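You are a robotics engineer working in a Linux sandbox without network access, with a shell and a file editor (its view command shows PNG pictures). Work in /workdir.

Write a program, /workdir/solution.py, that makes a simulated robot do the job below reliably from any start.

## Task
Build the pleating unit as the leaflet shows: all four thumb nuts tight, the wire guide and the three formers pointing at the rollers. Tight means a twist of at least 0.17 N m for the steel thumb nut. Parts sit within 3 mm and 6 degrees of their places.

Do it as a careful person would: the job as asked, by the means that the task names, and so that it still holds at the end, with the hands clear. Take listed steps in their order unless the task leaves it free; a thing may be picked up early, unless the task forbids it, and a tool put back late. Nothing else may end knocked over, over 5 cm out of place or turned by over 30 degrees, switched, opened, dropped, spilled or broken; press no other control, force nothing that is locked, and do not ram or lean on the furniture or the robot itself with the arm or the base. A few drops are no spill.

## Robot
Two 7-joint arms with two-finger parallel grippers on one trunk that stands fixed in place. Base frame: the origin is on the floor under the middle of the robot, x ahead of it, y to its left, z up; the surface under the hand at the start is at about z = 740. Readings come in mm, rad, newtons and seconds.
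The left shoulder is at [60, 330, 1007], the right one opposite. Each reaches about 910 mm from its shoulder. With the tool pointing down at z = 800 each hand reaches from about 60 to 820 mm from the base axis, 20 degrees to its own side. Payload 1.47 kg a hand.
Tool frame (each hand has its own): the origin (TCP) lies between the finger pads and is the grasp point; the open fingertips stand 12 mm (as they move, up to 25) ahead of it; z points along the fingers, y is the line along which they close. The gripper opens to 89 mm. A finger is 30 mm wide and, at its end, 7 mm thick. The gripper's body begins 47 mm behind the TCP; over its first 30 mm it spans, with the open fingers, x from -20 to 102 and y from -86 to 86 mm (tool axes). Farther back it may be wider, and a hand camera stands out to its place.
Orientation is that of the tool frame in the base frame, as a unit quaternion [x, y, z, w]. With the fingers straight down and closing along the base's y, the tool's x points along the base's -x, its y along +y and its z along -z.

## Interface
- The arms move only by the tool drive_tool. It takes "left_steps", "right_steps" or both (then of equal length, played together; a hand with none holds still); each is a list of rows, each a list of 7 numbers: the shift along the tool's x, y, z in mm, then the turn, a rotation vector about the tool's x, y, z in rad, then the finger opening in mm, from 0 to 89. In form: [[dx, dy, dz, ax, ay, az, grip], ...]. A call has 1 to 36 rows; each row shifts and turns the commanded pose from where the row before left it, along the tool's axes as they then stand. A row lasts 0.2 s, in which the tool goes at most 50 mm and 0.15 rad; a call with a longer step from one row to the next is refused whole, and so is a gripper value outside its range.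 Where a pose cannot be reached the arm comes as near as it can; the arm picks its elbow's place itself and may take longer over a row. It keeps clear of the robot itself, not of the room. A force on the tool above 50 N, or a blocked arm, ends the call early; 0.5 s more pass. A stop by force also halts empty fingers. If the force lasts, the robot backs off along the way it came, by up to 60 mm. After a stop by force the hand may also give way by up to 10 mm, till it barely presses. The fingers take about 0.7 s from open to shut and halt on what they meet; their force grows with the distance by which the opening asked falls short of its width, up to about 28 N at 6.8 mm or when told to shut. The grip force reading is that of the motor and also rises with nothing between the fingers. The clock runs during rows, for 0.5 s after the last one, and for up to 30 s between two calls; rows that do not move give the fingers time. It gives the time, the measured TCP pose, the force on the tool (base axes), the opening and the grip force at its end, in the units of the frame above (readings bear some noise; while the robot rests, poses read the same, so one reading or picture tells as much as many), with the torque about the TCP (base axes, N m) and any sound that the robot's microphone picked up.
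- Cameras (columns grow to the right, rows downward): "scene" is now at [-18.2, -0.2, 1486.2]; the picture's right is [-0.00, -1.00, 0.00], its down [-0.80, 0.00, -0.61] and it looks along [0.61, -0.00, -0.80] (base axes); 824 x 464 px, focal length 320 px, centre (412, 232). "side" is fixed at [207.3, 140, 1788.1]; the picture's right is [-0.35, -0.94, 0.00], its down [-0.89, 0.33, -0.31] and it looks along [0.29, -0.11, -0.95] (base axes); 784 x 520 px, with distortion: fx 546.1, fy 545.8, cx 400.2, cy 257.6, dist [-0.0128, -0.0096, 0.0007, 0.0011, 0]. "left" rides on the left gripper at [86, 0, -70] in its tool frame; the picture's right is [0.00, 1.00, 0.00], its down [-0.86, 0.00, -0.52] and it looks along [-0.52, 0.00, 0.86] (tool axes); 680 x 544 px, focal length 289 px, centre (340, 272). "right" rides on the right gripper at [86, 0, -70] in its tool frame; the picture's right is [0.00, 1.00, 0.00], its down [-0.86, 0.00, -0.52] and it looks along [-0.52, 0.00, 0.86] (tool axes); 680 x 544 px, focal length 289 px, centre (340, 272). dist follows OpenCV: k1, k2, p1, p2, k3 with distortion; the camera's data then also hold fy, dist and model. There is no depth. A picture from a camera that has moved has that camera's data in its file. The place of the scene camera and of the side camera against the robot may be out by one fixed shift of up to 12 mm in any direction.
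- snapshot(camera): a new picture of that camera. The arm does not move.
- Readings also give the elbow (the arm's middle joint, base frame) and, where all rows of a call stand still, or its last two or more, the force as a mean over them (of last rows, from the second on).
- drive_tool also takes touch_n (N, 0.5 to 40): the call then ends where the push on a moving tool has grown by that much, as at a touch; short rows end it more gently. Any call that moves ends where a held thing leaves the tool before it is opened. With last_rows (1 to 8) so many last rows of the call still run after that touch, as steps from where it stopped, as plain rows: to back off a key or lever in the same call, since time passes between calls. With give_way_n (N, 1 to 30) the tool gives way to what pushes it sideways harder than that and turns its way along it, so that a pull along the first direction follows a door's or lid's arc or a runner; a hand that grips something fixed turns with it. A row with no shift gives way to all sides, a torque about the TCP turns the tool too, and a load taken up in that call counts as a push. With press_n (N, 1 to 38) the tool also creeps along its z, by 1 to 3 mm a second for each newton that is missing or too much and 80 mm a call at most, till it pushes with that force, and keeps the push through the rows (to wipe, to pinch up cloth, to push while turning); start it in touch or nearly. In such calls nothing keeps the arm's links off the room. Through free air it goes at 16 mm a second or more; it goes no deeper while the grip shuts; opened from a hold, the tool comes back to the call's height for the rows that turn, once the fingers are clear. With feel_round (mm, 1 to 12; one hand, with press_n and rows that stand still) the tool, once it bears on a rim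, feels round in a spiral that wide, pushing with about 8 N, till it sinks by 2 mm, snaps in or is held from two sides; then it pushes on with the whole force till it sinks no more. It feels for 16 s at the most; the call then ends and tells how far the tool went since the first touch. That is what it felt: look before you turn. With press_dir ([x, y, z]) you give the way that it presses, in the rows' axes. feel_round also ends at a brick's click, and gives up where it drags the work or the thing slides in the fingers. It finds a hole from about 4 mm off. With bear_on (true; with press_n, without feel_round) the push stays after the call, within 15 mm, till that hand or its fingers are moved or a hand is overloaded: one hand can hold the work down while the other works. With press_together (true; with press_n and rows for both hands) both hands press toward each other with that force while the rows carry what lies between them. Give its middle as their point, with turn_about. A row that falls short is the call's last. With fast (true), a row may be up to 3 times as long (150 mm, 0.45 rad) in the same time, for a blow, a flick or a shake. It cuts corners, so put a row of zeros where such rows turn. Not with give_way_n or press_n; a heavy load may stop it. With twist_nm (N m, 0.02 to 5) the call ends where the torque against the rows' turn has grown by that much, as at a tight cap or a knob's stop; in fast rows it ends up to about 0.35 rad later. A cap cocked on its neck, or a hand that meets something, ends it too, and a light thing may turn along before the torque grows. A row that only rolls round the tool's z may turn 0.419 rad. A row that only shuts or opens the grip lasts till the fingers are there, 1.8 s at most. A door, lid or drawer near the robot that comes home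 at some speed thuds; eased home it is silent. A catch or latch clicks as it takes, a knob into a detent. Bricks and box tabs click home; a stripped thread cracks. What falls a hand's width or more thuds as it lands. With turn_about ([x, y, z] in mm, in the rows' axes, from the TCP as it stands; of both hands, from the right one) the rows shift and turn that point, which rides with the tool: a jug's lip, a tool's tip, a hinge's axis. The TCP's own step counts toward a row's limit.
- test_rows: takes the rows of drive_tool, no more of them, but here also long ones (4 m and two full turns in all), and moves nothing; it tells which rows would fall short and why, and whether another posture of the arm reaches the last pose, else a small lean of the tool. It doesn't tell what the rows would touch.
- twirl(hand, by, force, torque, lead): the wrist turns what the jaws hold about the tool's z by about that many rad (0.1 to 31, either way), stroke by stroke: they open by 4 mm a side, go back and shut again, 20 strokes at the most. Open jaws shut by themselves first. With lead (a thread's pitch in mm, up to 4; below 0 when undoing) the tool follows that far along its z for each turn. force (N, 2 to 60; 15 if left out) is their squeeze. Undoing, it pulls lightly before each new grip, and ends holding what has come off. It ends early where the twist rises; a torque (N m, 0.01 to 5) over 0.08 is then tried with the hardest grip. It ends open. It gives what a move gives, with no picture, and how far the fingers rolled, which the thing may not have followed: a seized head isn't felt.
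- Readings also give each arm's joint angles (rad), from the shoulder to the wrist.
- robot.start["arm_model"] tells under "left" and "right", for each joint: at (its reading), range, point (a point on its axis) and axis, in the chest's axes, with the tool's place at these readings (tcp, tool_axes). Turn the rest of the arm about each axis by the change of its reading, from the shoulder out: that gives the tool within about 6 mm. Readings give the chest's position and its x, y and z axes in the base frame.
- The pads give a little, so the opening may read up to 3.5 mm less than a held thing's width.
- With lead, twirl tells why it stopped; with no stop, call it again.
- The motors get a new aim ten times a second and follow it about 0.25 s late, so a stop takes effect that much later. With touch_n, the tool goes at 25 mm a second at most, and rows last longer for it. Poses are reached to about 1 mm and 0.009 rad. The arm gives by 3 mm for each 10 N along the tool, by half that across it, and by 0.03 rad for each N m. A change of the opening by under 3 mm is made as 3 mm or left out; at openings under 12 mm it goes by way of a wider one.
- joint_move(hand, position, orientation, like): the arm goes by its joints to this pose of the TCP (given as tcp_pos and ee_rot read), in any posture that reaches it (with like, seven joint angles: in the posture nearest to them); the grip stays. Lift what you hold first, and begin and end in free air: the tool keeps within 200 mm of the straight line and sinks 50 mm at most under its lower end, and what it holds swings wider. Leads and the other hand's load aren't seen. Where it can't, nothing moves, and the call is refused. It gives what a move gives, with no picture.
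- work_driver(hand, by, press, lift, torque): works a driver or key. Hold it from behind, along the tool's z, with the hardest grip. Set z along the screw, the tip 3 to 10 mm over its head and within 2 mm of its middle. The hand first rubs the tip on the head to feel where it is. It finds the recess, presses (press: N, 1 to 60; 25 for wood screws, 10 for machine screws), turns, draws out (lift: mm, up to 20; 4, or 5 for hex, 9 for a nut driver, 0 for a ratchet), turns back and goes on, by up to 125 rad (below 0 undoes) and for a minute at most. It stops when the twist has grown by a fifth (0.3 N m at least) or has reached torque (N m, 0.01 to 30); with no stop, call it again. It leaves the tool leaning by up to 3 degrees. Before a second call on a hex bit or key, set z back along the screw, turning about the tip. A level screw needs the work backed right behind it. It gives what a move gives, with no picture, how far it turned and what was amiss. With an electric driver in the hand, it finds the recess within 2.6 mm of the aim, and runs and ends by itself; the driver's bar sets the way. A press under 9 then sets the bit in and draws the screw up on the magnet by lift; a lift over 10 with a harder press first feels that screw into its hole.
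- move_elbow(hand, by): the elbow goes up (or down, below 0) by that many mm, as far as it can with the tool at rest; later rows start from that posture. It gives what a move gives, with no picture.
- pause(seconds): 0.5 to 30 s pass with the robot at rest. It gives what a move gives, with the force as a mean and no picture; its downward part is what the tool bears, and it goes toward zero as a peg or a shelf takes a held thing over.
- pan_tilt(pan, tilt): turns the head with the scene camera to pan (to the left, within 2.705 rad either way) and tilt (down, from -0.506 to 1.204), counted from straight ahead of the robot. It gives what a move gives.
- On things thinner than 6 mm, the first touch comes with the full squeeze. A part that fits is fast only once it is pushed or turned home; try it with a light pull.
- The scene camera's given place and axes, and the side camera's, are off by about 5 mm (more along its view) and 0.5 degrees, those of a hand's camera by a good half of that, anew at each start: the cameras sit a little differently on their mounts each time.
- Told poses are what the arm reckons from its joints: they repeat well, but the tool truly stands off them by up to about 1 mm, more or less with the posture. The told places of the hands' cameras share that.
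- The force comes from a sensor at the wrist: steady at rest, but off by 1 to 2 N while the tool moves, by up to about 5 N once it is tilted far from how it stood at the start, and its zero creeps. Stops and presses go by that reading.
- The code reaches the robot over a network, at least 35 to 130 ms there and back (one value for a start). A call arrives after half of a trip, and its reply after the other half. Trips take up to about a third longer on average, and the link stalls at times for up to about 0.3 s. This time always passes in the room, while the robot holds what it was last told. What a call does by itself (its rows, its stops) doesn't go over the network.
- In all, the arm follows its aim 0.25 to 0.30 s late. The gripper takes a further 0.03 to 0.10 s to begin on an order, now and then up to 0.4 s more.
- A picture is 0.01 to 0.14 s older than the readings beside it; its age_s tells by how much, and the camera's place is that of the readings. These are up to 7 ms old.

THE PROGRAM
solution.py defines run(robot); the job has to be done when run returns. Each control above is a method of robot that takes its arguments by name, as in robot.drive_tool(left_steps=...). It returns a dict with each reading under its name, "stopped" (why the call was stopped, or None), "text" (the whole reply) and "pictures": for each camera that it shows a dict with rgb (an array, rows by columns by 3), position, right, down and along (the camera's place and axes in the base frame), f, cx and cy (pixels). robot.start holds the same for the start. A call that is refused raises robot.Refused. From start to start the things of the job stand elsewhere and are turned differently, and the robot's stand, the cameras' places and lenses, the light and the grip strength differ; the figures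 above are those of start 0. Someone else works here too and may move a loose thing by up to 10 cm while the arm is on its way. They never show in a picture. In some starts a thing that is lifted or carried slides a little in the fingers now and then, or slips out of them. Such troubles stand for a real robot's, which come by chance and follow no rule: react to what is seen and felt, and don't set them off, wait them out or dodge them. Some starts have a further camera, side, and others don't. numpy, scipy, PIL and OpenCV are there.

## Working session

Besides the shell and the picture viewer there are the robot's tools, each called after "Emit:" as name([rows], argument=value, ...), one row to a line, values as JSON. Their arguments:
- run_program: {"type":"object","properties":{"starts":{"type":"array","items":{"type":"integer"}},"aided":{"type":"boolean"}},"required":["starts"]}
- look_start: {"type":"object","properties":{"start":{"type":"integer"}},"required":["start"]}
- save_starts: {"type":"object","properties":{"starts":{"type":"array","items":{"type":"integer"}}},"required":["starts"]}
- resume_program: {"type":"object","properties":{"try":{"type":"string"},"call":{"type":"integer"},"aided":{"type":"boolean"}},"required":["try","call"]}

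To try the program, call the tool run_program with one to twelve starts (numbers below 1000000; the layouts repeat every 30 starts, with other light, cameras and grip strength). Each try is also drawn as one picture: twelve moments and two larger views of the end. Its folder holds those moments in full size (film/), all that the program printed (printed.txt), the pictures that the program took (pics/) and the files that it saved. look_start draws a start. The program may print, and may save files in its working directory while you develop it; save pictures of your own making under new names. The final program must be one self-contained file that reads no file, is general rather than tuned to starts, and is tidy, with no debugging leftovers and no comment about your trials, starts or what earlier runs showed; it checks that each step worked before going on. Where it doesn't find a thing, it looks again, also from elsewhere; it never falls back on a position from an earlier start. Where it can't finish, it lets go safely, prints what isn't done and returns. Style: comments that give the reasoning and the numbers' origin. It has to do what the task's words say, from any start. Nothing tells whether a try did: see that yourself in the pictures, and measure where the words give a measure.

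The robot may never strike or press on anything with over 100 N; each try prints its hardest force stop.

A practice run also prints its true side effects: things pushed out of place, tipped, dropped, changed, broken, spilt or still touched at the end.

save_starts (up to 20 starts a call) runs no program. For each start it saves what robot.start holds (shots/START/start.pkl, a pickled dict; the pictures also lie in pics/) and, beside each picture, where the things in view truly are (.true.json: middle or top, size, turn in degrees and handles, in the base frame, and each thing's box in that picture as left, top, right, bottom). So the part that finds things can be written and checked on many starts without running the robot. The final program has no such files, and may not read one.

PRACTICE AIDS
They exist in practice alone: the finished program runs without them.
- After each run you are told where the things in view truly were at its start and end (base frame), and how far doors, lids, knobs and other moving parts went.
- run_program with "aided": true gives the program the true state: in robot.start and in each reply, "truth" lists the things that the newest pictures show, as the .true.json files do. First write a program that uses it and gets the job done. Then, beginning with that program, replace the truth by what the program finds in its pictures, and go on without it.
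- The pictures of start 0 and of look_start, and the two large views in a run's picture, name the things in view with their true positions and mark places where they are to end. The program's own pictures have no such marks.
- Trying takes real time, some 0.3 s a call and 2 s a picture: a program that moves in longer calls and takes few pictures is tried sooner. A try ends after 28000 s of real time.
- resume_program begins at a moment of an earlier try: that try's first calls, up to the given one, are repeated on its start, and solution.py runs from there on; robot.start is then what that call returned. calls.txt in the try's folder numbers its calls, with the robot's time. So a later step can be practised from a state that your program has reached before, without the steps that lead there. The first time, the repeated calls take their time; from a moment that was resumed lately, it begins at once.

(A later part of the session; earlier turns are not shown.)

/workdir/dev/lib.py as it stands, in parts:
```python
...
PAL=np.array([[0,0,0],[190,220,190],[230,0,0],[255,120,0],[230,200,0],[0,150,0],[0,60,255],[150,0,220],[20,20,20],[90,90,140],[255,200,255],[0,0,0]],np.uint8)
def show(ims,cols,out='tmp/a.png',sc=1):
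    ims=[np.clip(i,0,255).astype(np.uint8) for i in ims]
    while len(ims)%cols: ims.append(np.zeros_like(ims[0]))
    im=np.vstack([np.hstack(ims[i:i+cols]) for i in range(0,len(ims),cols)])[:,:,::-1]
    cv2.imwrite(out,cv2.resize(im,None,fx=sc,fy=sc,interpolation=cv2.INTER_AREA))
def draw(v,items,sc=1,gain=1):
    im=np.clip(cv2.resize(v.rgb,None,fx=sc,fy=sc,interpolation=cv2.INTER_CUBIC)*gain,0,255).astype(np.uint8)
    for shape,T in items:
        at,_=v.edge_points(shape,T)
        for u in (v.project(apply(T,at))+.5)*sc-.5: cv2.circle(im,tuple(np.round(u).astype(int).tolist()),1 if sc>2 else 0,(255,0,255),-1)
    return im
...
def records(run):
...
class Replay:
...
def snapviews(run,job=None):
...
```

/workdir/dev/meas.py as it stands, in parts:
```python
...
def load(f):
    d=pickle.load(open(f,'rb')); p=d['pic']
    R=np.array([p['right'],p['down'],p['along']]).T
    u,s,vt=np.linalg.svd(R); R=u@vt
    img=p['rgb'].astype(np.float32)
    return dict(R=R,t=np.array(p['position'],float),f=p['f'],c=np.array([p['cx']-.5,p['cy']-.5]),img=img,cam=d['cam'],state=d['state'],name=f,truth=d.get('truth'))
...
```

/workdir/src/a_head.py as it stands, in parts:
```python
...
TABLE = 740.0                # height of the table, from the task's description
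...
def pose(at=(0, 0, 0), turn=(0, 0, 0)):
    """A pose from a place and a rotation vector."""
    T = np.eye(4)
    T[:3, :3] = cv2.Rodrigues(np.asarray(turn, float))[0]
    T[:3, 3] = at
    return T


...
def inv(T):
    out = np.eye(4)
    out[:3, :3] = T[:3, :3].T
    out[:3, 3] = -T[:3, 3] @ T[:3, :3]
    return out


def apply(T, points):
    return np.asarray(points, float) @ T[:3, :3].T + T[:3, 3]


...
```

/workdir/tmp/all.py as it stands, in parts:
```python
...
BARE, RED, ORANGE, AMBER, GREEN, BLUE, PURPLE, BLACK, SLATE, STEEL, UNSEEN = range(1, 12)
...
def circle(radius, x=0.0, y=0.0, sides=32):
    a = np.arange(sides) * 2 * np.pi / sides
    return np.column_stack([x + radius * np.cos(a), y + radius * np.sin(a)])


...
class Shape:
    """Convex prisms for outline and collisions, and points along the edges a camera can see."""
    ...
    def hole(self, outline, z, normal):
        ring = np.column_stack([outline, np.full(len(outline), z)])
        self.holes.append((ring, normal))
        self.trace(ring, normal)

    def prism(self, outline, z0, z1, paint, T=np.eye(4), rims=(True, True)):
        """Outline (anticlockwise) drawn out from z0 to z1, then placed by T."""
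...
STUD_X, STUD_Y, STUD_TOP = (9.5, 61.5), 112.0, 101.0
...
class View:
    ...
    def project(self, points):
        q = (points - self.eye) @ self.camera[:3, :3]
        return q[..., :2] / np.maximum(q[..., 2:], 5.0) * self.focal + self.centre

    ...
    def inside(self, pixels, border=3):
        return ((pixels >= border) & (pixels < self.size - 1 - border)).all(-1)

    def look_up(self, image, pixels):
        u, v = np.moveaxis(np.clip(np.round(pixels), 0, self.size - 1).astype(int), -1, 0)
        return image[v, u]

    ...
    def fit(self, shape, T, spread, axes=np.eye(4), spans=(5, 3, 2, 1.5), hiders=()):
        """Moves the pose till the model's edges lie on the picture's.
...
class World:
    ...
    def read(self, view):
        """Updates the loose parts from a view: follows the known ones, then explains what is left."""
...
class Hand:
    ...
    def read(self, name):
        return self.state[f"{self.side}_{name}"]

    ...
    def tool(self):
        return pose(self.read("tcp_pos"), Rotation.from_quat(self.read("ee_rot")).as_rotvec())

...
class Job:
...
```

```bash
cd /workdir && for s in 5 10; do echo "=== $s"; grep -E "PLAN|TROUB|STOP|seat|SLIPPED|DEVDROP|calib" runs/012_start$s/log.txt | cut -c1-200; done
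```

```text
=== 5
[19 t=34] calibrated right [-5.11 -1.07  0.01] [ 0.11  0.58 -8.42] [602.8  99.8] -0.8 0.11
[28 t=54] calibrated left [-0.12 -0.83  2.24] [-1.41 -3.63  2.41] [602.51  99.96] -1.05 0.16
[28 t=54] PLAN gold saddle [329. 335. 751.] turns 0.0 q 0.88 left w 16.0 open 34.0 lean 0.0 G [ 0.   0.  23.1] cost 0.97 -> left gold saddle drop 8
[48 t=96] seat left gold saddle [ 0.2  -0.59  0.8 ] 0.9 0.85 | est-true [ 0.26 -0.31  0.6 ] yaw 90.0 tilt 0
[48 t=96] PLAN gold saddle [ 587. -416.  751.] turns 0.0 q 0.74 right w 16.0 open 34.0 lean 0.0 G [ 0.   0.  23.1] cost 1.04 -> right gold saddle drop 8
[56 t=116] TROUBLE the fingers did not close properly on the gold saddle
[59 t=119] PLAN gold saddle [ 629. -355.  751.] turns 0.0 q 0.87 right w 16.0 open 34.0 lean 0.0 G [ 0.   0.  23.1] cost 1.06 -> right gold saddle drop 8
[77 t=148] seat right gold saddle [-0.15 -0.44  0.58] 0.68 0.86 | est-true [ 0.47 -1.05  0.38] yaw 90.0 tilt 0
[77 t=148] PLAN bare roller [649. 398. 764.] turns 0.0 q 0.82 left w 32.0 open 50.0 lean 0.0 G [ 0.   0.  13.7] cost 0.6 -> bare roller drop 0
[82 t=168] PLAN bare roller [649. 398. 764.] turns 0.0 q 0.71 left w 32.0 open 50.0 lean 0.0 G [ 0.   0.  13.7] cost 0.6 -> bare roller drop 0
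[106 t=218] seat bare roller [-0.13  0.4   1.92] 4.18 0.77 | est-true [ 0.35 -0.65  2.72] yaw 90.0 tilt 1
[120 t=241] seat bare roller [ 0.18 -0.16 -0.75] -0.54 0.86 | est-true [ 0.72 -0.05  0.05] yaw 90.0 tilt 0
[120 t=241] PLAN black saddle [444. 131. 756.] turns 0.0 q 0.78 left w 16.0 open 34.0 lean 0.0 G [ 0.   0.  23.1] cost 0.04 -> left black saddle drop 0
[138 t=270] seat left black saddle [ 0.4  -0.42 -0.04] -0.01 0.88 | est-true [-0.67 -0.17 -0.24] yaw 90.0 tilt 0
[138 t=270] PLAN black saddle [573. 383. 756.] turns 0.0 q 0.84 left w 16.0 open 34.0 lean 0.0 G [ 0.   0.  23.1] cost 0.12 -> right black saddle drop 0
[158 t=302] seat right black saddle [-0.02  0.2  -0.02] 0.12 0.81 | est-true [ 0.04  0.1  -0.22] yaw 90.0 tilt 0
[158 t=302] PLAN red roller [717. 402. 764.] turns 0.0 q 0.87 left w 32.0 open 50.0 lean 0.0 G [ 0.   0.  13.7] cost 0.6 -> red roller drop 0
[178 t=339] seat red roller [ 0.01 -0.4   1.77] 2.48 0.83 | est-true [ 0.48 -1.32  1.57] yaw 90.0 tilt 0
[178 t=339] PLAN blue saddle [ 510. -182.  748.] turns 0.0 q 0.83 left w 16.0 open 34.0 lean 0.0 G [ 0.   0.  20.1] cost 0.9 -> left blue saddle drop 8
[197 t=367] seat left blue saddle [0.13 0.72 1.6 ] 1.96 0.97 | est-true [ 0.43 -0.31  1.4 ] yaw 90.0 tilt 0
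[197 t=367] PLAN blue saddle [763. 173. 748.] turns 0.0 q 0.67 left w 16.0 open 34.0 lean 7.5 G [ 0.    2.85 21.67] cost 1.21 -> right blue saddle drop 6
[215 t=396] seat right blue saddle [ 0.6  -0.14  0.76] 0.79 0.93 | est-true [-0.04 -0.36  0.56] yaw -90.0 tilt 0
[215 t=396] PLAN thumb nut [561. -93. 747.] turns 0.0 q 0.74 right w 24.0 open 42.0 lean 0.0 G [ 0.   0.  21.1] cost 0.37 -> near right thumb nut drop 0
[234 t=430] seat near right thumb nut [-0.15  0.14  8.15] 8.21 0.83 | est-true [ 0.75 -0.34 -0.05] yaw 161.0 tilt 0
[234 t=430] PLAN thumb nut [ 696. -139.  747.] turns 0.0 q 0.88 right w 24.0 open 42.0 lean 0.0 G [ 0.   0.  21.1] cost 0.38 -> far right thumb nut drop 0
[251 t=455] seat far right thumb nut [0.16 0.07 8.34] 8.41 0.82 | est-true [ 0.57 -0.48  0.14] yaw 145.0 tilt 0
[251 t=455] PLAN thumb nut [ 614. -241.  747.] turns 0.0 q 0.8 right w 24.0 open 42.0 lean 0.0 G [ 0.   0.  21.1] cost 0.38 -> [465. 127. 768.] drop 0.0
[267 t=484] PLAN thumb nut [465. 127. 747.] turns 0.0 q 0.89 left w 24.0 open 42.0 lean 0.0 G [ 0.   0.  21.1] cost 0.38 -> near left thumb nut drop 0
[290 t=522] seat near left thumb nut [-0.08  0.14  8.26] 8.32 0.82 | est-true [0.41 0.43 0.06] yaw 12.0 tilt 0
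[290 t=522] PLAN thumb nut [658. -91. 747.] turns 0.0 q 0.81 right w 24.0 open 31.0 lean 0.0 G [ 0.   0.  21.1] cost 0.4 -> [465. 127. 768.] drop 0.0
[307 t=553] PLAN thumb nut [465. 127. 747.] turns 0.0 q 0.9 left w 24.0 open 42.0 lean 0.0 G [ 0.   0.  21.1] cost 0.39 -> far left thumb nut drop 0
[327 t=585] seat far left thumb nut [-0.11  0.13  7.91] 7.95 0.78 | est-true [ 0.43  0.71 -0.29] yaw -6.0 tilt 0
[335 t=606] PLAN purple former [727.  -4. 740.] turns 0.0 q 0.9 right w 24.0 open 42.0 lean 16.71 G [ 2.48  7.39 41.59] cost 5.48 -> [371.  32. 782.] drop 0.0
[341 t=630] PLAN purple former [726.  -3. 740.] turns 0.0 q 0.77 right w 24.0 open 35.0 lean 16.71 G [ 2.48  7.39 41.59] cost 5.48 -> [371.  32. 782.] drop 0.0
[347 t=655] PLAN purple former [726.  -3. 740.] turns 0.0 q 0.77 right w 24.0 open 35.0 lean 16.71 G [ 2.48  7.39 41.59] cost 5.48 -> [371.  32. 782.] drop 0.0
[353 t=680] PLAN purple former [727.  -3. 740.] turns 0.0 q 0.79 right w 24.0 open 31.0 lean 16.11 G [ 2.48  7.39 41.59] cost 5.45 -> [371.  32. 782.] drop 0.0
[359 t=705] PLAN purple former [726.  -3. 740.] turns 0.0 q 0.8 right w 24.0 open 35.0 lean 16.71 G [ 2.48  7.39 41.59] cost 5.48 -> [371.  32. 782.] drop 0.0
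[365 t=730] PLAN purple former [727.  -3. 740.] turns 0.0 q 0.75 right w 24.0 open 35.0 lean 16.71 G [ 2.48  7.39 41.59] cost 5.48 -> [371.  32. 782.] drop 0.0
[371 t=756] PLAN purple former [726.  -3. 740.] turns 0.0 q 0.77 right w 24.0 open 35.0 lean 16.71 G [ 2.48  7.39 41.59] cost 5.48 -> [371.  32. 782.] drop 0.0
[377 t=781] PLAN purple former [726.  -3. 740.] turns 0.0 q 0.77 right w 24.0 open 35.0 lean 16.71 G [ 2.48  7.39 41.59] cost 5.48 -> [371.  32. 782.] drop 0.0
[383 t=806] PLAN purple former [726.  -3. 740.] turns 0.0 q 0.8 right w 24.0 open 35.0 lean 16.71 G [ 2.48  7.39 41.59] cost 5.48 -> [371.  32. 782.] drop 0.0
[389 t=831] PLAN purple former [726.  -3. 740.] turns 0.0 q 0.76 right w 24.0 open 35.0 lean 16.71 G [ 2.48  7.39 41.59] cost 5.48 -> [371.  32. 782.] drop 0.0
[395 t=856] PLAN purple former [726.  -3. 740.] turns 0.0 q 0.78 right w 24.0 open 35.0 lean 16.71 G [ 2.48  7.39 41.59] cost 5.48 -> [371.  32. 782.] drop 0.0
[401 t=881] PLAN purple former [726.  -3. 740.] turns 0.0 q 0.77 right w 24.0 open 35.0 lean 16.71 G [ 2.48  7.39 41.59] cost 5.48 -> [371.  32. 782.] drop 0.0
    raise Trouble(f"the {seats[0].name} could not be fitted")
=== 10
[19 t=34] calibrated right [2.17 2.67 3.02] [ 0.27  6.93 -0.33] [602.25 101.16] 3.44 0.11
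[28 t=55] calibrated left [-2.81  0.19  1.62] [ 3.05 -3.09  1.78] [602.43 100.21] 0.69 0.11
[28 t=55] PLAN gold saddle [418.  25. 751.] turns 0.0 q 0.94 left w 16.0 open 34.0 lean 0.0 G [ 0.   0.  23.1] cost 0.89 -> left gold saddle drop 8
[48 t=100] seat left gold saddle [-0.06 -0.23  0.49] 0.8 0.9 | est-true [-0.01  0.2   0.29] yaw 90.0 tilt 0
[48 t=100] PLAN gold saddle [ 519. -163.  751.] turns 0.0 q 0.94 left w 16.0 open 34.0 lean 0.0 G [ 0.   0.  23.1] cost 0.99 -> right gold saddle drop 8
[69 t=138] seat right gold saddle [ 0.14 -0.24  0.35] 0.37 0.91 | est-true [ 0.04 -0.19  0.15] yaw 90.0 tilt 0
[69 t=138] PLAN bare roller [479. 393. 756.] turns 0.0 q 0.9 left w 32.0 open 50.0 lean 0.0 G [ 0.   0.  13.7] cost 0.53 -> bare roller drop 0
[71 t=142] PLAN bare roller [489. 381. 756.] turns 0.0 q 0.71 left w 32.0 open 50.0 lean 0.0 G [ 0.   0.  13.7] cost 0.52 -> bare roller drop 0
[123 t=237] seat bare roller [-0.09  0.36  5.82] 8.97 0.58 | est-true [ -0.01 -22.28   0.62] yaw -90.0 tilt 8
[127 t=243] TROUBLE the bare roller does not go into its place
[138 t=262] PLAN bare roller [473. 399. 756.] turns 0.0 q 0.87 left w 32.0 open 50.0 lean 0.0 G [ 0.   0.  13.7] cost 0.53 -> bare roller drop 0
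[140 t=267] PLAN bare roller [484. 384. 764.] turns 0.0 q 0.62 left w 32.0 open 50.0 lean 0.0 G [ 0.   0.  13.7] cost 0.52 -> bare roller drop 0
[142 t=270] PLAN bare roller [472. 399. 756.] turns 0.0 q 0.67 left w 32.0 open 50.0 lean 0.0 G [ 0.   0.  13.7] cost 0.52 -> bare roller drop 0
[176 t=333] seat bare roller [ 1.01 -0.07 40.41] 41.53 0.49 | est-true [  3.05 -31.08  35.21] yaw -92.0 tilt 24
[176 t=333] TROUBLE the bare roller is not in its place
[179 t=335] PLAN bare roller [634. 132. 769.] turns 0.0 q 0.78 left w 32.0 open 50.0 lean 4.08 G [ 0.   0.  15.7] cost 1.09 -> bare roller drop 0
[197 t=366] seat bare roller [0.88 0.26 1.33] 2.41 0.83 | est-true [ 0.01 -1.62  2.13] yaw -90.0 tilt 22
[197 t=366] PLAN black saddle [364. 184. 756.] turns 0.0 q 0.88 left w 16.0 open 34.0 lean 0.0 G [ 0.   0.  23.1] cost 0.03 -> left black saddle drop 0
[215 t=395] seat left black saddle [0.24 0.03 0.57] 0.73 0.89 | est-true [0.48 0.52 0.37] yaw -90.0 tilt 0
[215 t=395] PLAN black saddle [437. -94. 756.] turns 0.0 q 0.92 left w 16.0 open 34.0 lean 0.0 G [ 0.   0.  23.1] cost 0.05 -> right black saddle drop 0
[237 t=432] seat right black saddle [ 0.34 -0.28 -0.07] -0.05 0.87 | est-true [-0.32 -0.34 -0.27] yaw -90.0 tilt 0
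[237 t=432] PLAN red roller [687. 440. 764.] turns 0.0 q 0.87 left w 32.0 open 50.0 lean 0.0 G [ 0.   0.  13.7] cost 0.6 -> red roller drop 0
[258 t=472] seat red roller [-0.3  -0.09  0.2 ] 1.07 0.9 | est-true [-0.19  0.16  0.  ] yaw 90.0 tilt 0
[258 t=472] PLAN blue saddle [ 391. -322.  748.] turns 0.0 q 0.9 right w 16.0 open 34.0 lean 0.0 G [ 0.   0.  20.1] cost 0.97 -> right blue saddle drop 8
[279 t=507] seat right blue saddle [ 0.18 -0.47  1.01] 1.28 0.91 | est-true [0.42 0.4  0.81] yaw 90.0 tilt 0
[279 t=507] PLAN blue saddle [732. 263. 748.] turns 0.0 q 0.88 left w 16.0 open 34.0 lean 0.0 G [ 0.   0.  20.1] cost 1.01 -> left blue saddle drop 8
[298 t=542] seat left blue saddle [-0.11  0.12  0.84] 1.08 0.96 | est-true [-0.06 -0.57  0.64] yaw -90.0 tilt 0
[298 t=542] PLAN thumb nut [552. -81. 747.] turns 0.0 q 0.82 left w 24.0 open 42.0 lean 0.0 G [ 0.   0.  21.1] cost 0.37 -> near left thumb nut drop 0
[317 t=575] seat near left thumb nut [ 0.28 -0.17  9.  ] 9.05 0.87 | est-true [0.36 0.38 0.8 ] yaw -29.0 tilt 0
[317 t=575] PLAN thumb nut [ 641. -303.  747.] turns 0.0 q 0.88 right w 24.0 open 42.0 lean 0.0 G [ 0.   0.  21.1] cost 0.37 -> near right thumb nut drop 0
[335 t=608] seat near right thumb nut [ 0.42 -0.12  8.85] 8.92 0.86 | est-true [0.74 0.46 0.65] yaw -124.0 tilt 0
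[335 t=608] PLAN thumb nut [ 588. -247.  747.] turns 0.0 q 0.77 right w 24.0 open 42.0 lean 0.0 G [ 0.   0.  21.1] cost 0.39 -> far right thumb nut drop 0
[352 t=634] seat far right thumb nut [-0.12 -0.18  8.06] 8.15 0.82 | est-true [ 0.19  0.72 -0.14] yaw -75.0 tilt 0
[352 t=634] PLAN thumb nut [ 615. -133.  747.] turns 0.0 q 0.81 right w 24.0 open 42.0 lean 0.0 G [ 0.   0.  21.1] cost 0.39 -> [465. 128. 768.] drop 0.0
[368 t=661] PLAN thumb nut [465. 127. 747.] turns 0.0 q 0.85 left w 24.0 open 42.0 lean 0.0 G [ 0.   0.  21.1] cost 0.38 -> far left thumb nut drop 0
[387 t=693] seat far left thumb nut [ 0.37 -0.13  8.86] 8.93 0.83 | est-true [0.19 0.33 0.66] yaw -145.0 tilt 0
[394 t=707] PLAN purple former [ 754. -159.  740.] turns 0.0 q 0.84 right w 24.0 open 42.0 lean 7.5 G [ 0.    2.94 36.35] cost 0.42 -> purple former drop 0
[414 t=742] seat purple former [-0.08 -0.02  0.79] 1.82 0.94 | est-true [-1.07  1.15  0.56] yaw -90.0 tilt 0
[414 t=742] PLAN green former [ 765. -264.  740.] turns 0.0 q 0.8 right w 24.0 open 42.0 lean 7.5 G [ 0.   -3.14 39.33] cost 0.51 -> green former drop 0
[427 t=775] PLAN green former [ 766. -264.  739.] turns 0.0 q 0.82 right w 24.0 open 42.0 lean 4.96 G [ 0.   -3.14 39.33] cost 0.37 -> green former drop 0
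[439 t=804] PLAN green former [ 764. -262.  742.] turns 0.0 q 0.83 right w 24.0 open 42.0 lean 4.32 G [ 0.   -3.14 39.33] cost 0.34 -> green former drop 0
[451 t=832] PLAN green former [ 767. -264.  738.] turns 0.0 q 0.82 right w 24.0 open 42.0 lean 2.04 G [ 0.   0.  38.1] cost 0.22 -> green former drop 0
[463 t=861] PLAN green former [ 766. -263.  739.] turns 0.0 q 0.81 right w 24.0 open 42.0 lean 5.03 G [ 0.   -3.14 39.33] cost 0.38 -> green former drop 0
[475 t=889] PLAN green former [ 764. -262.  742.] turns 0.0 q 0.8 right w 24.0 open 42.0 lean 4.45 G [ 0.   -3.14 39.33] cost 0.34 -> green former drop 0
[488 t=920] PLAN green former [ 765. -263.  740.] turns 0.0 q 0.79 right w 24.0 open 42.0 lean 7.5 G [ 0.   -3.14 39.33] cost 0.51 -> green former drop 0
[500 t=950] PLAN green former [ 762. -261.  745.] turns 0.0 q 0.82 right w 24.0 open 42.0 lean 3.57 G [ 0.   -3.14 39.33] cost 0.3 -> green former drop 0
[512 t=978] PLAN green former [ 763. -262.  743.] turns 0.0 q 0.82 right w 24.0 open 42.0 lean 4.08 G [ 0.   -3.14 39.33] cost 0.32 -> green former drop 0
[524 t=1008] PLAN green former [ 766. -263.  739.] turns 0.0 q 0.83 right w 24.0 open 42.0 lean 5.26 G [ 0.   -3.14 39.33] cost 0.39 -> green former drop 0
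[536 t=1036] PLAN green former [ 766. -263.  739.] turns 0.0 q 0.83 right w 24.0 open 42.0 lean 5.1 G [ 0.   -3.14 39.33] cost 0.38 -> green former drop 0
[548 t=1064] PLAN green former [ 766. -263.  739.] turns 0.0 q 0.83 right w 24.0 open 42.0 lean 5.12 G [ 0.   -3.14 39.33] cost 0.38 -> green former drop 0
    raise Trouble(f"the {seats[0].name} could not be fitted")
```

```bash
cd /workdir && python -c "
import cv2,numpy as np
fs=['runs/012_start0/fit262.jpg','runs/012_start0/fit265.jpg','runs/012_start8/fit297.jpg','runs/012_start0/fit288.jpg']
ims=[cv2.imread(f)[380:980,330:1030] for f in fs]
cv2.imwrite('tmp/a.png',np.vstack([np.hstack(ims[:2]),np.hstack(ims[2:])]))
"
```

```text
(no output)
```

View /workdir/tmp/a.png

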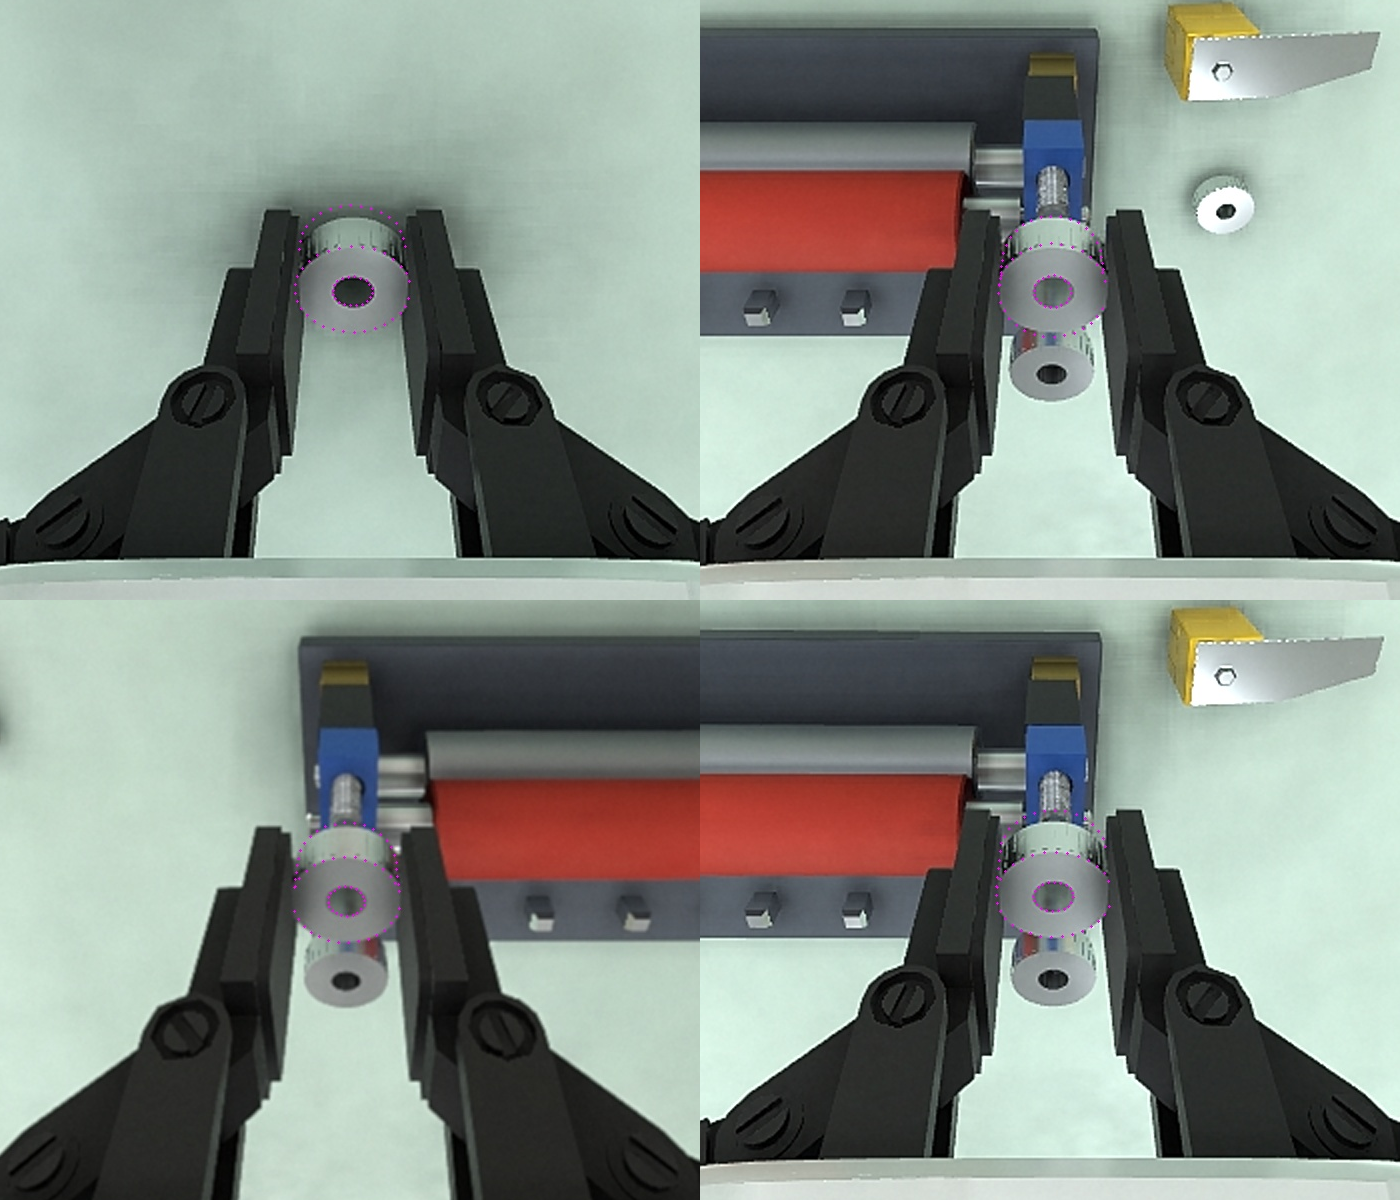

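```bash
cd /workdir && cat > tmp/k1.py <<'EOF'
exec(open('dev/lib.py').read())
import glob
fs=sorted(glob.glob('runs/012_start10/pics/*.png'))
print(len(fs), fs[-3:])
EOF
python tmp/k1.py; ls runs/012_start10/film | head -20; ls start0/pics; grep -o '"name": "steel thumb nut"[^}]*}' start0/pics/000_scene.true.json 2>/dev/null | head -1; ls shots | head -3; ls shots/0/pics; python - <<'EOF'
import json
d=json.load(open('/workdir/shots/0/pics/000_scene.true.json'))
for t in (d if isinstance(d,list) else d['things']):
    if 'nut' in t['name'] or 'former' in t['name'] or 'guide' in t['name']: print(t)
EOF
```

```text
148 ['runs/012_start10/pics/603_right.png', 'runs/012_start10/pics/605_right.png', 'runs/012_start10/pics/607_right.png']
00_0s.png
01_40s.png
02_87s.png
03_125s.png
04_179s.png
05_253s.png
06_389s.png
07_535s.png
08_695s.png
09_817s.png
10_957s.png
11_1072s.png
000_left.json
000_left.png
000_right.json
000_right.png
000_scene.json
000_scene.png
000_side.json
000_side.png
0
1
10
000_left.json
000_left.png
000_left.true.json
000_right.json
000_right.png
000_right.true.json
000_scene.json
000_scene.png
000_scene.true.json
000_side.json
000_side.png
000_side.true.json
{'name': 'orange wire guide', 'centre': [687.0, -330.0, 761.0], 'size': [24.0, 62.0, 42.0], 'yaw': -108.0, 'tilt': 0, 'foot_top_z': [740.0, 781.0], 'box': [512, 178, 523, 201]}
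{'name': 'yellow pleat former', 'centre': [677.0, -187.0, 758.0], 'size': [24.0, 62.0, 36.0], 'yaw': -178.0, 'tilt': 0, 'foot_top_z': [740.0, 775.0], 'box': [462, 185, 484, 199]}
{'name': 'green pleat former', 'centre': [767.0, -325.0, 756.0], 'size': [24.0, 62.0, 32.0], 'yaw': -150.0, 'tilt': 0, 'foot_top_z': [740.0, 772.0], 'box': [501, 164, 520, 182]}
{'name': 'purple pleat former', 'centre': [792.0, -228.0, 755.0], 'size': [24.0, 62.0, 30.0], 'yaw': -62.0, 'tilt': 0, 'foot_top_z': [740.0, 769.0], 'box': [474, 159, 489, 178]}
{'name': 'steel thumb nut', 'centre': [603.0, -188.0, 747.0], 'size': [24.0, 24.0, 14.0], 'yaw': 50.0, 'tilt': 0, 'foot_top_z': [740.0, 754.0], 'box': [472, 208, 480, 216]}
{'name': 'steel thumb nut', 'centre': [523.0, -256.0, 747.0], 'size': [24.0, 24.0, 14.0], 'yaw': 32.0, 'tilt': 0, 'foot_top_z': [740.0, 754.0], 'box': [499, 229, 508, 237]}
{'name': 'steel thumb nut', 'centre': [377.0, -259.0, 747.0], 'size': [24.0, 24.0, 14.0], 'yaw': 115.0, 'tilt': 0, 'foot_top_z': [740.0, 754.0], 'box': [509, 273, 520, 283]}
{'name': 'steel thumb nut', 'centre': [586.0, -280.0, 747.0], 'size': [24.0, 24.0, 14.0], 'yaw': -116.0, 'tilt': 0, 'foot_top_z': [740.0, 754.0], 'box': [503, 212, 512, 220]}
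```

```bash
cd /workdir && cat > tmp/k1.py <<'EOF'
exec(open('dev/lib.py').read())
def calib(run):
    import re
    job=Job(Replay(run))
    for l in open(f'runs/{run}/log.txt'):
        if 'calibrated' in l:
            side=l.split()[3]; a=[np.array(x.split(),float) for x in re.findall(r'\[([^\]t]*)\]',l)]
            yaw=float(l.split(']')[-1].split()[0])
            h=[h for h in job.hands if h.side==side][0]; h.mount=pose(a[0],a[1]*1e-3); h.plate=pose((*a[2],TABLE),yaw*1e-3*Z)
    V=snapviews(run,job); start,rec=records(run)
    for h in job.hands:
        h.tint=np.median([V[n]().tint for n in sorted(V)[:4] if rec[n-1][1]['camera']==h.side],0)
    return job,snapviews(run,job),rec
EOF
cat >> dev/lib.py <<'EOF'
def calib(run):
    job=Job(Replay(run))
    for l in open(f'/workdir/runs/{run}/log.txt'):
        if 'calibrated' in l:
            side=l.split()[3]; a=[np.array(x.split(),float) for x in re.findall(r'\[([^\]t]*)\]',l)]
            yaw=float(l.split(']')[-1].split()[0])
            h=[h for h in job.hands if h.side==side][0]; h.mount=pose(a[0],a[1]*1e-3); h.plate=pose((*a[2],TABLE),yaw*1e-3*Z)
    V=snapviews(run,job); start,rec=records(run)
    for h in job.hands:
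        h.tint=np.median([V[n]().tint for n in sorted(V)[:4] if rec[n-1][1]['camera']==h.side],0)
    return job,snapviews(run,job),rec
def crop(v,at,half,sc,items=(),gain=1.0):
    u=np.round(v.project(np.array(at,float))).astype(int); im=draw(v,items,sc,gain)
    im=np.pad(im,((half*sc,)*2,(half*sc,)*2,(0,0))); u=np.clip(u,0,v.size-1)
    return im[u[1]*sc:(u[1]+2*half)*sc,u[0]*sc:(u[0]+2*half)*sc]
EOF
cat > tmp/k1.py <<'EOF'
exec(open('dev/lib.py').read())
c=[]
for run in ('012_start10','012_start5'):
    job,V,rec=calib(run)
    for n in V:
        if n<328+60*(run[-1]=='0') or n>420: continue
        v=V[n]()
        for x in STUD_X:
            for y in (-112,112):
                at=apply(job.hands[0].plate,(x,y,99.3)); d=v.eye-at
                if v.inside(v.project(at),30) and v.look_up(v.open,v.project(at)): c.append((np.degrees(np.arcsin(d[2]/np.linalg.norm(d))),np.linalg.norm(d),run,n,v,at))
c.sort(key=lambda c:c[0]+c[1]*.1)
for x in c[:8]: print(x[:4])
show([crop(x[4],x[5],30,6) for x in c[:8]],4)
EOF
python tmp/k1.py
```

```text
(np.float64(31.68663997905595), np.float64(196.97863549032365), '012_start5', 380)
(np.float64(31.711609779087443), np.float64(197.49054720600188), '012_start5', 350)
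(np.float64(32.00897342499586), np.float64(196.53620839936093), '012_start5', 344)
(np.float64(31.89235057425101), np.float64(197.92906524986313), '012_start5', 374)
(np.float64(31.92118238952529), np.float64(197.77893530839677), '012_start5', 398)
(np.float64(31.97298673006296), np.float64(197.67800535509915), '012_start5', 386)
(np.float64(32.07578434437473), np.float64(197.91204433063845), '012_start5', 338)
(np.float64(32.14244382772538), np.float64(197.78616724901832), '012_start5', 368)
```

View /workdir/tmp/a.png

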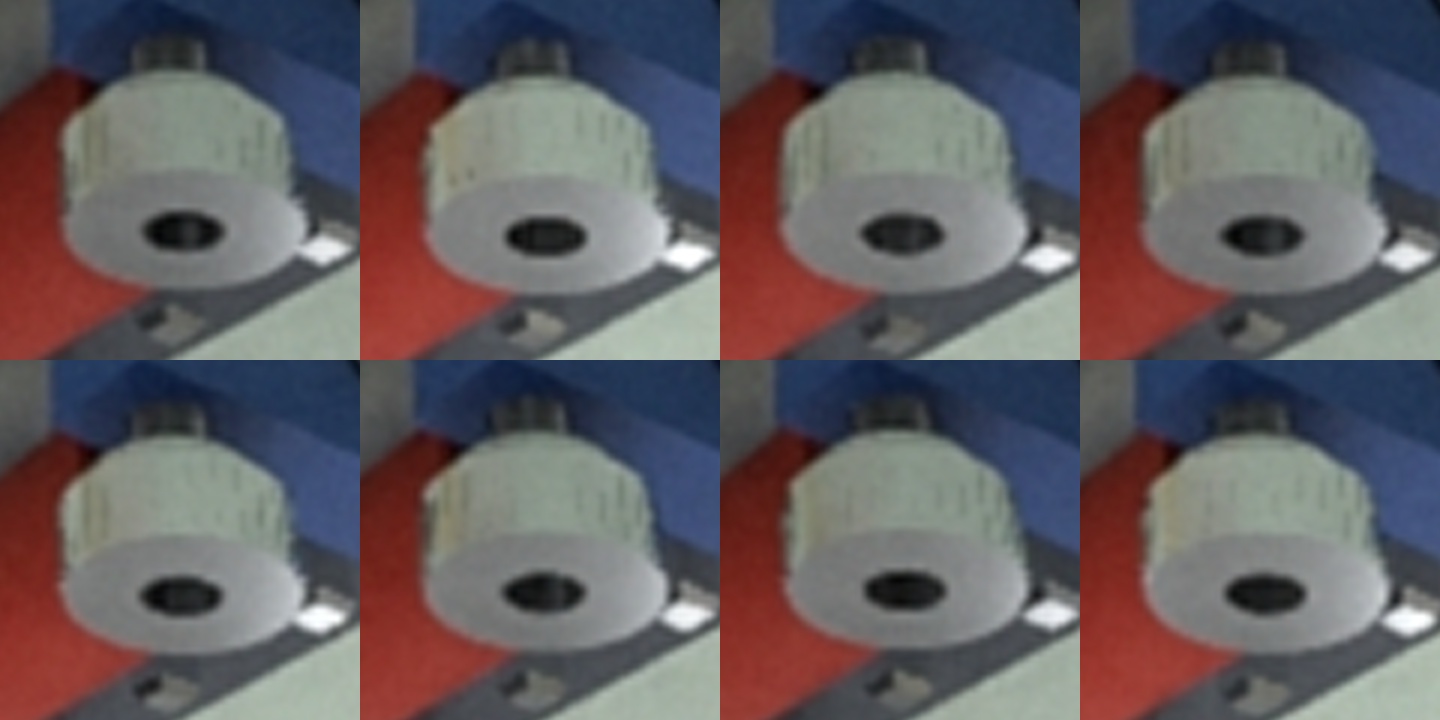

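```bash
cd /workdir && cat > tmp/k2.py <<'EOF'
exec(open('dev/lib.py').read())
def ns(h,r,R=12):
    s=Shape(step=1.5).prism(circle(R),7-h,7,STEEL).prism(circle(r,sides=24),-7,7-h,STEEL,rims=(True,False))
    s.hole(circle(4.15,sides=20),7,Z); return s
job,V,rec=calib('012_start5')
v=V[380](); P=job.hands[1].plate
best=min([(x,y) for x in STUD_X for y in (-112,112)],key=lambda p:abs(np.linalg.norm(v.eye-apply(P,(*p,99.3)))-197))
T=P@pose((*best,99.3)); ims=[]
for h,r in ((10,8),(10,7),(9,8),(11,8)):
    s=ns(h,r); T1,sup=v.fit(s,T,(1,1,1,0,0,0)); print(h,r,T1[:3,3]-T[:3,3],sup); ims.append(crop(v,T[:3,3],30,6,[(s,T1)]))
job,V,rec=calib('012_start0')
v=V[265](); T=v.tool@pose((0.5,0,21))@pose(turn=np.pi*Y)
for h,r in ((10,8),(9.5,8),(9,8),(11,8)):
    s=ns(h,r); T1,sup=v.fit(s,T,(1,.3,.5,0,0,0),v.tool); print(h,r,(inv(v.tool)@T1)[:3,3],sup); ims.append(crop(v,T[:3,3],45,4,[(s,T1)]))
show(ims,4)
EOF
python tmp/k2.py
```

```text
10 8 [ 0.66 -0.33 -0.29] 0.8613138686131386
10 7 [ 0.59 -0.26 -0.32] 0.8666666666666667
9 8 [ 0.5  -0.2  -0.36] 0.7372262773722628
11 8 [ 0.35 -0.11 -0.43] 0.8432835820895522
10 8 [ 0.72  0.21 21.16] 0.8434782608695652
9.5 8 [ 0.91  0.21 21.03] 0.8421052631578947
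9 8 [ 0.91  0.23 21.02] 0.6949152542372882
11 8 [ 0.65  0.22 21.2 ] 0.7217391304347827
```

View /workdir/tmp/a.png

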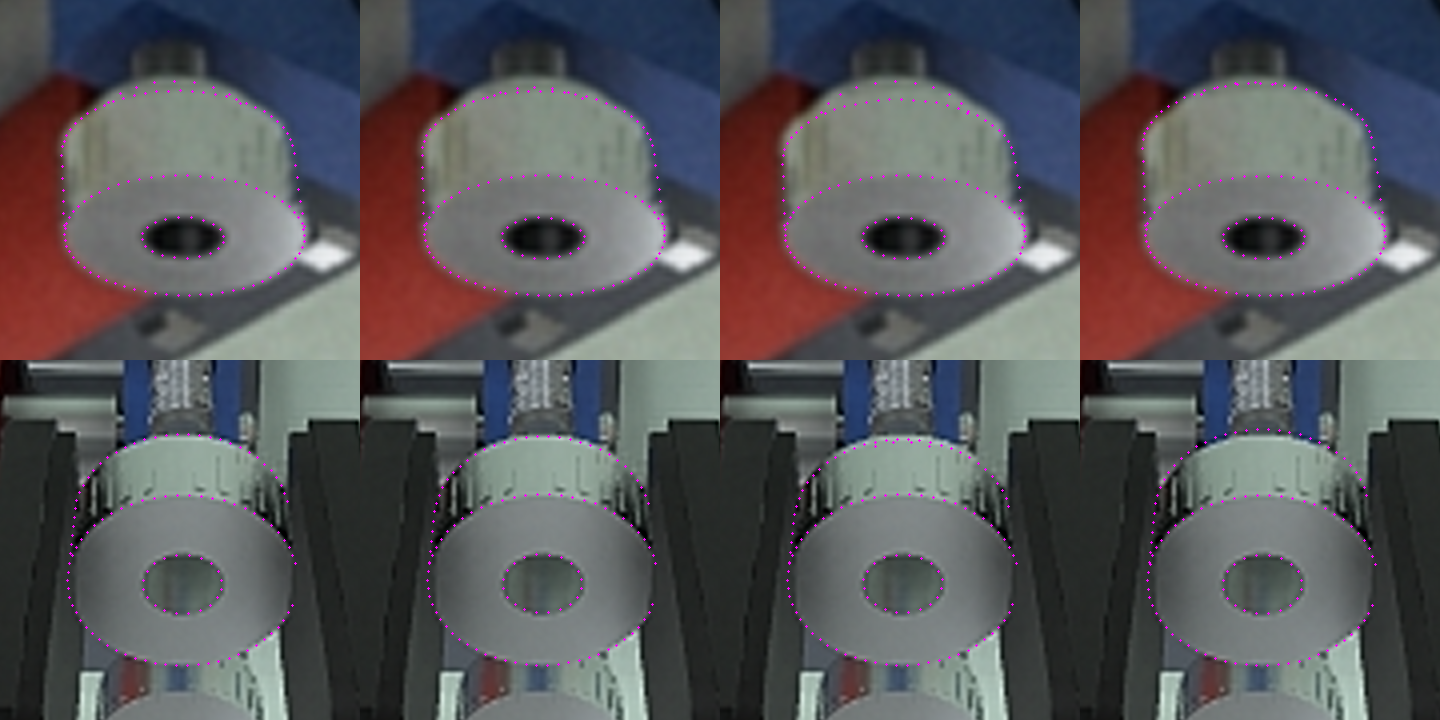

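```bash
cd /workdir && sed -n '/^\[69 .*PLAN/,/^\[96 /p' runs/012_start10/log.txt | cut -c1-200 | head -40; cat > tmp/k3.py <<'EOF'
exec(open('dev/lib.py').read())
job,V,rec=calib('012_start10')
print([n for n in V if 66<n<100])
ims=[]
for n in [n for n in V if 69<n<100][:4]:
    v=V[n](); ims+= [v.rgb,PAL[np.where(v.open,v.paint,UNSEEN)]]
show(ims,4,sc=.7)
EOF
python tmp/k3.py
```

```text
[69 t=138] PLAN bare roller [479. 393. 756.] turns 0.0 q 0.9 left w 32.0 open 50.0 lean 0.0 G [ 0.   0.  13.7] cost 0.53 -> bare roller drop 0
[71 t=142]    again [  9.39 -11.8    0.  ] 0.01 0.71 False True
[71 t=142] PLAN bare roller [489. 381. 756.] turns 0.0 q 0.71 left w 32.0 open 50.0 lean 0.0 G [ 0.   0.  13.7] cost 0.52 -> bare roller drop 0
[73 t=144]    again [-0.8   0.92  0.  ] 0.0 0.68 False True
[77 t=150] gripped bare roller 31.7 32.0 [-0.08 -0.08 -0.1 ] [-0.5, 0.1, 0.7]
[78 t=150]    fit 0.73 0.71
[78 t=150] hold [ 2.16 -0.    0.22] [0.02 6.12 1.14] 0.73 | est-true [  8.38 -11.24  -0.23] yaw -52.0 tilt 0
[81 t=155]    fit 0.76 0.78
[81 t=155] hold [-0.13 -0.01 -0.  ] [-0.    1.79  0.14] 0.76 | est-true [  0.19 -13.55   0.26] yaw -90.0 tilt 1
[81 t=155] plate [ 0.12 -0.14] 0.83 0.93
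[82 t=158] settled [ 0.24 -0.12 73.87] [-0.84  1.4  -2.79]
[83 t=160]    down to 64.2 height 63.16 [-0.3, 0.2, -4.3] [-0.1, -0.05, 0.01]
[84 t=163]    down to 7 height 7.76 [-0.3, -0.3, -3.8] [-0.02, -0.04, 0.01]
[85 t=166]    down to -2 height 2.95 [0.3, -1.0, -2.1] [0.05, -0.03, -0.03]
[87 t=167]    fit 0.68 0.78
[87 t=167] hold [ 0.06 -0.04  0.11] [  0.01 -10.71  -1.65] 0.68 | est-true [  0.51 -14.11  -0.64] yaw -90.0 tilt 1
[87 t=167] plate [ 0.07 -0.18] 0.74 0.92
[92 t=176] settled [-0.09  0.17 74.47] [2.8  2.81 1.77]
[93 t=179]    down to 64.2 height 63.97 [-0.1, 0.0, -3.9] [-0.06, -0.03, 0.01]
[94 t=182]    down to 7 height 7.67 [0.1, 0.0, -3.8] [-0.05, 0.01, 0.01]
[95 t=184]    down to -2 height 3.05 [0.5, -0.8, -1.8] [0.04, 0.0, -0.02]
[97 t=186]    fit 0.76 0.76
[97 t=186] hold [ 4.92  0.02 -0.02] [ 0.01 -6.22 -1.21] 0.76 | est-true [  0.1  -18.69   0.35] yaw -90.0 tilt 1
[97 t=186] plate [ 0.12 -0.14] 0.61 0.92
[99 t=190] settled [ 0.05  0.04 73.97] [-2.29 -0.04 -2.54]
[100 t=193]    down to 64.2 height 63.87 [-0.1, -0.3, -3.9] [-0.02, -0.02, 0.0]
[101 t=196]    down to 7 height 6.67 [0.3, -0.2, -3.9] [-0.02, 0.04, 0.01]
[102 t=198]    down to -2 height 2.83 [0.1, -0.5, -2.0] [0.0, -0.06, -0.02]
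[104 t=201]    fit 0.77 0.74
[104 t=201] hold [ 5.04 -0.01  0.16] [  0.02 -12.35  -0.88] 0.77 | est-true [ -0.04 -22.95  -0.27] yaw -90.0 tilt 1
[104 t=201] plate [0.13 0.24] 0.77 0.92
[108 t=208] settled [ 0.3   0.3  73.97] [1.58 5.62 0.95]
[109 t=210]    down to 64.2 height 63.57 [0.3, -0.3, -3.9] [0.0, 0.04, 0.01]
[110 t=213]    down to 7 height 9.41 [-0.4, -1.2, 0.5] [0.36, 0.01, 0.04]
[111 t=216]    down to -2 height 2.63 [0.2, -0.5, -1.2] [0.02, 0.01, -0.03]
[113 t=218]    fit 0.63 0.76
[113 t=218] hold [-1.96  0.02  0.96] [  0.02 -78.21  -0.19] 0.63 | est-true [ -0.48 -21.09  -2.53] yaw -90.0 tilt 6
[113 t=218] plate [0.   0.04] 1.01 0.94
[116 t=223] settled [-0.26  0.02 73.71] [ 3.42 -0.26 -3.27]
[117 t=226]    down to 64.2 height 64.6 [0.2, -0.2, -4.2] [-0.01, 0.02, 0.01]
[69, 71, 73, 78, 81, 87, 97]
```

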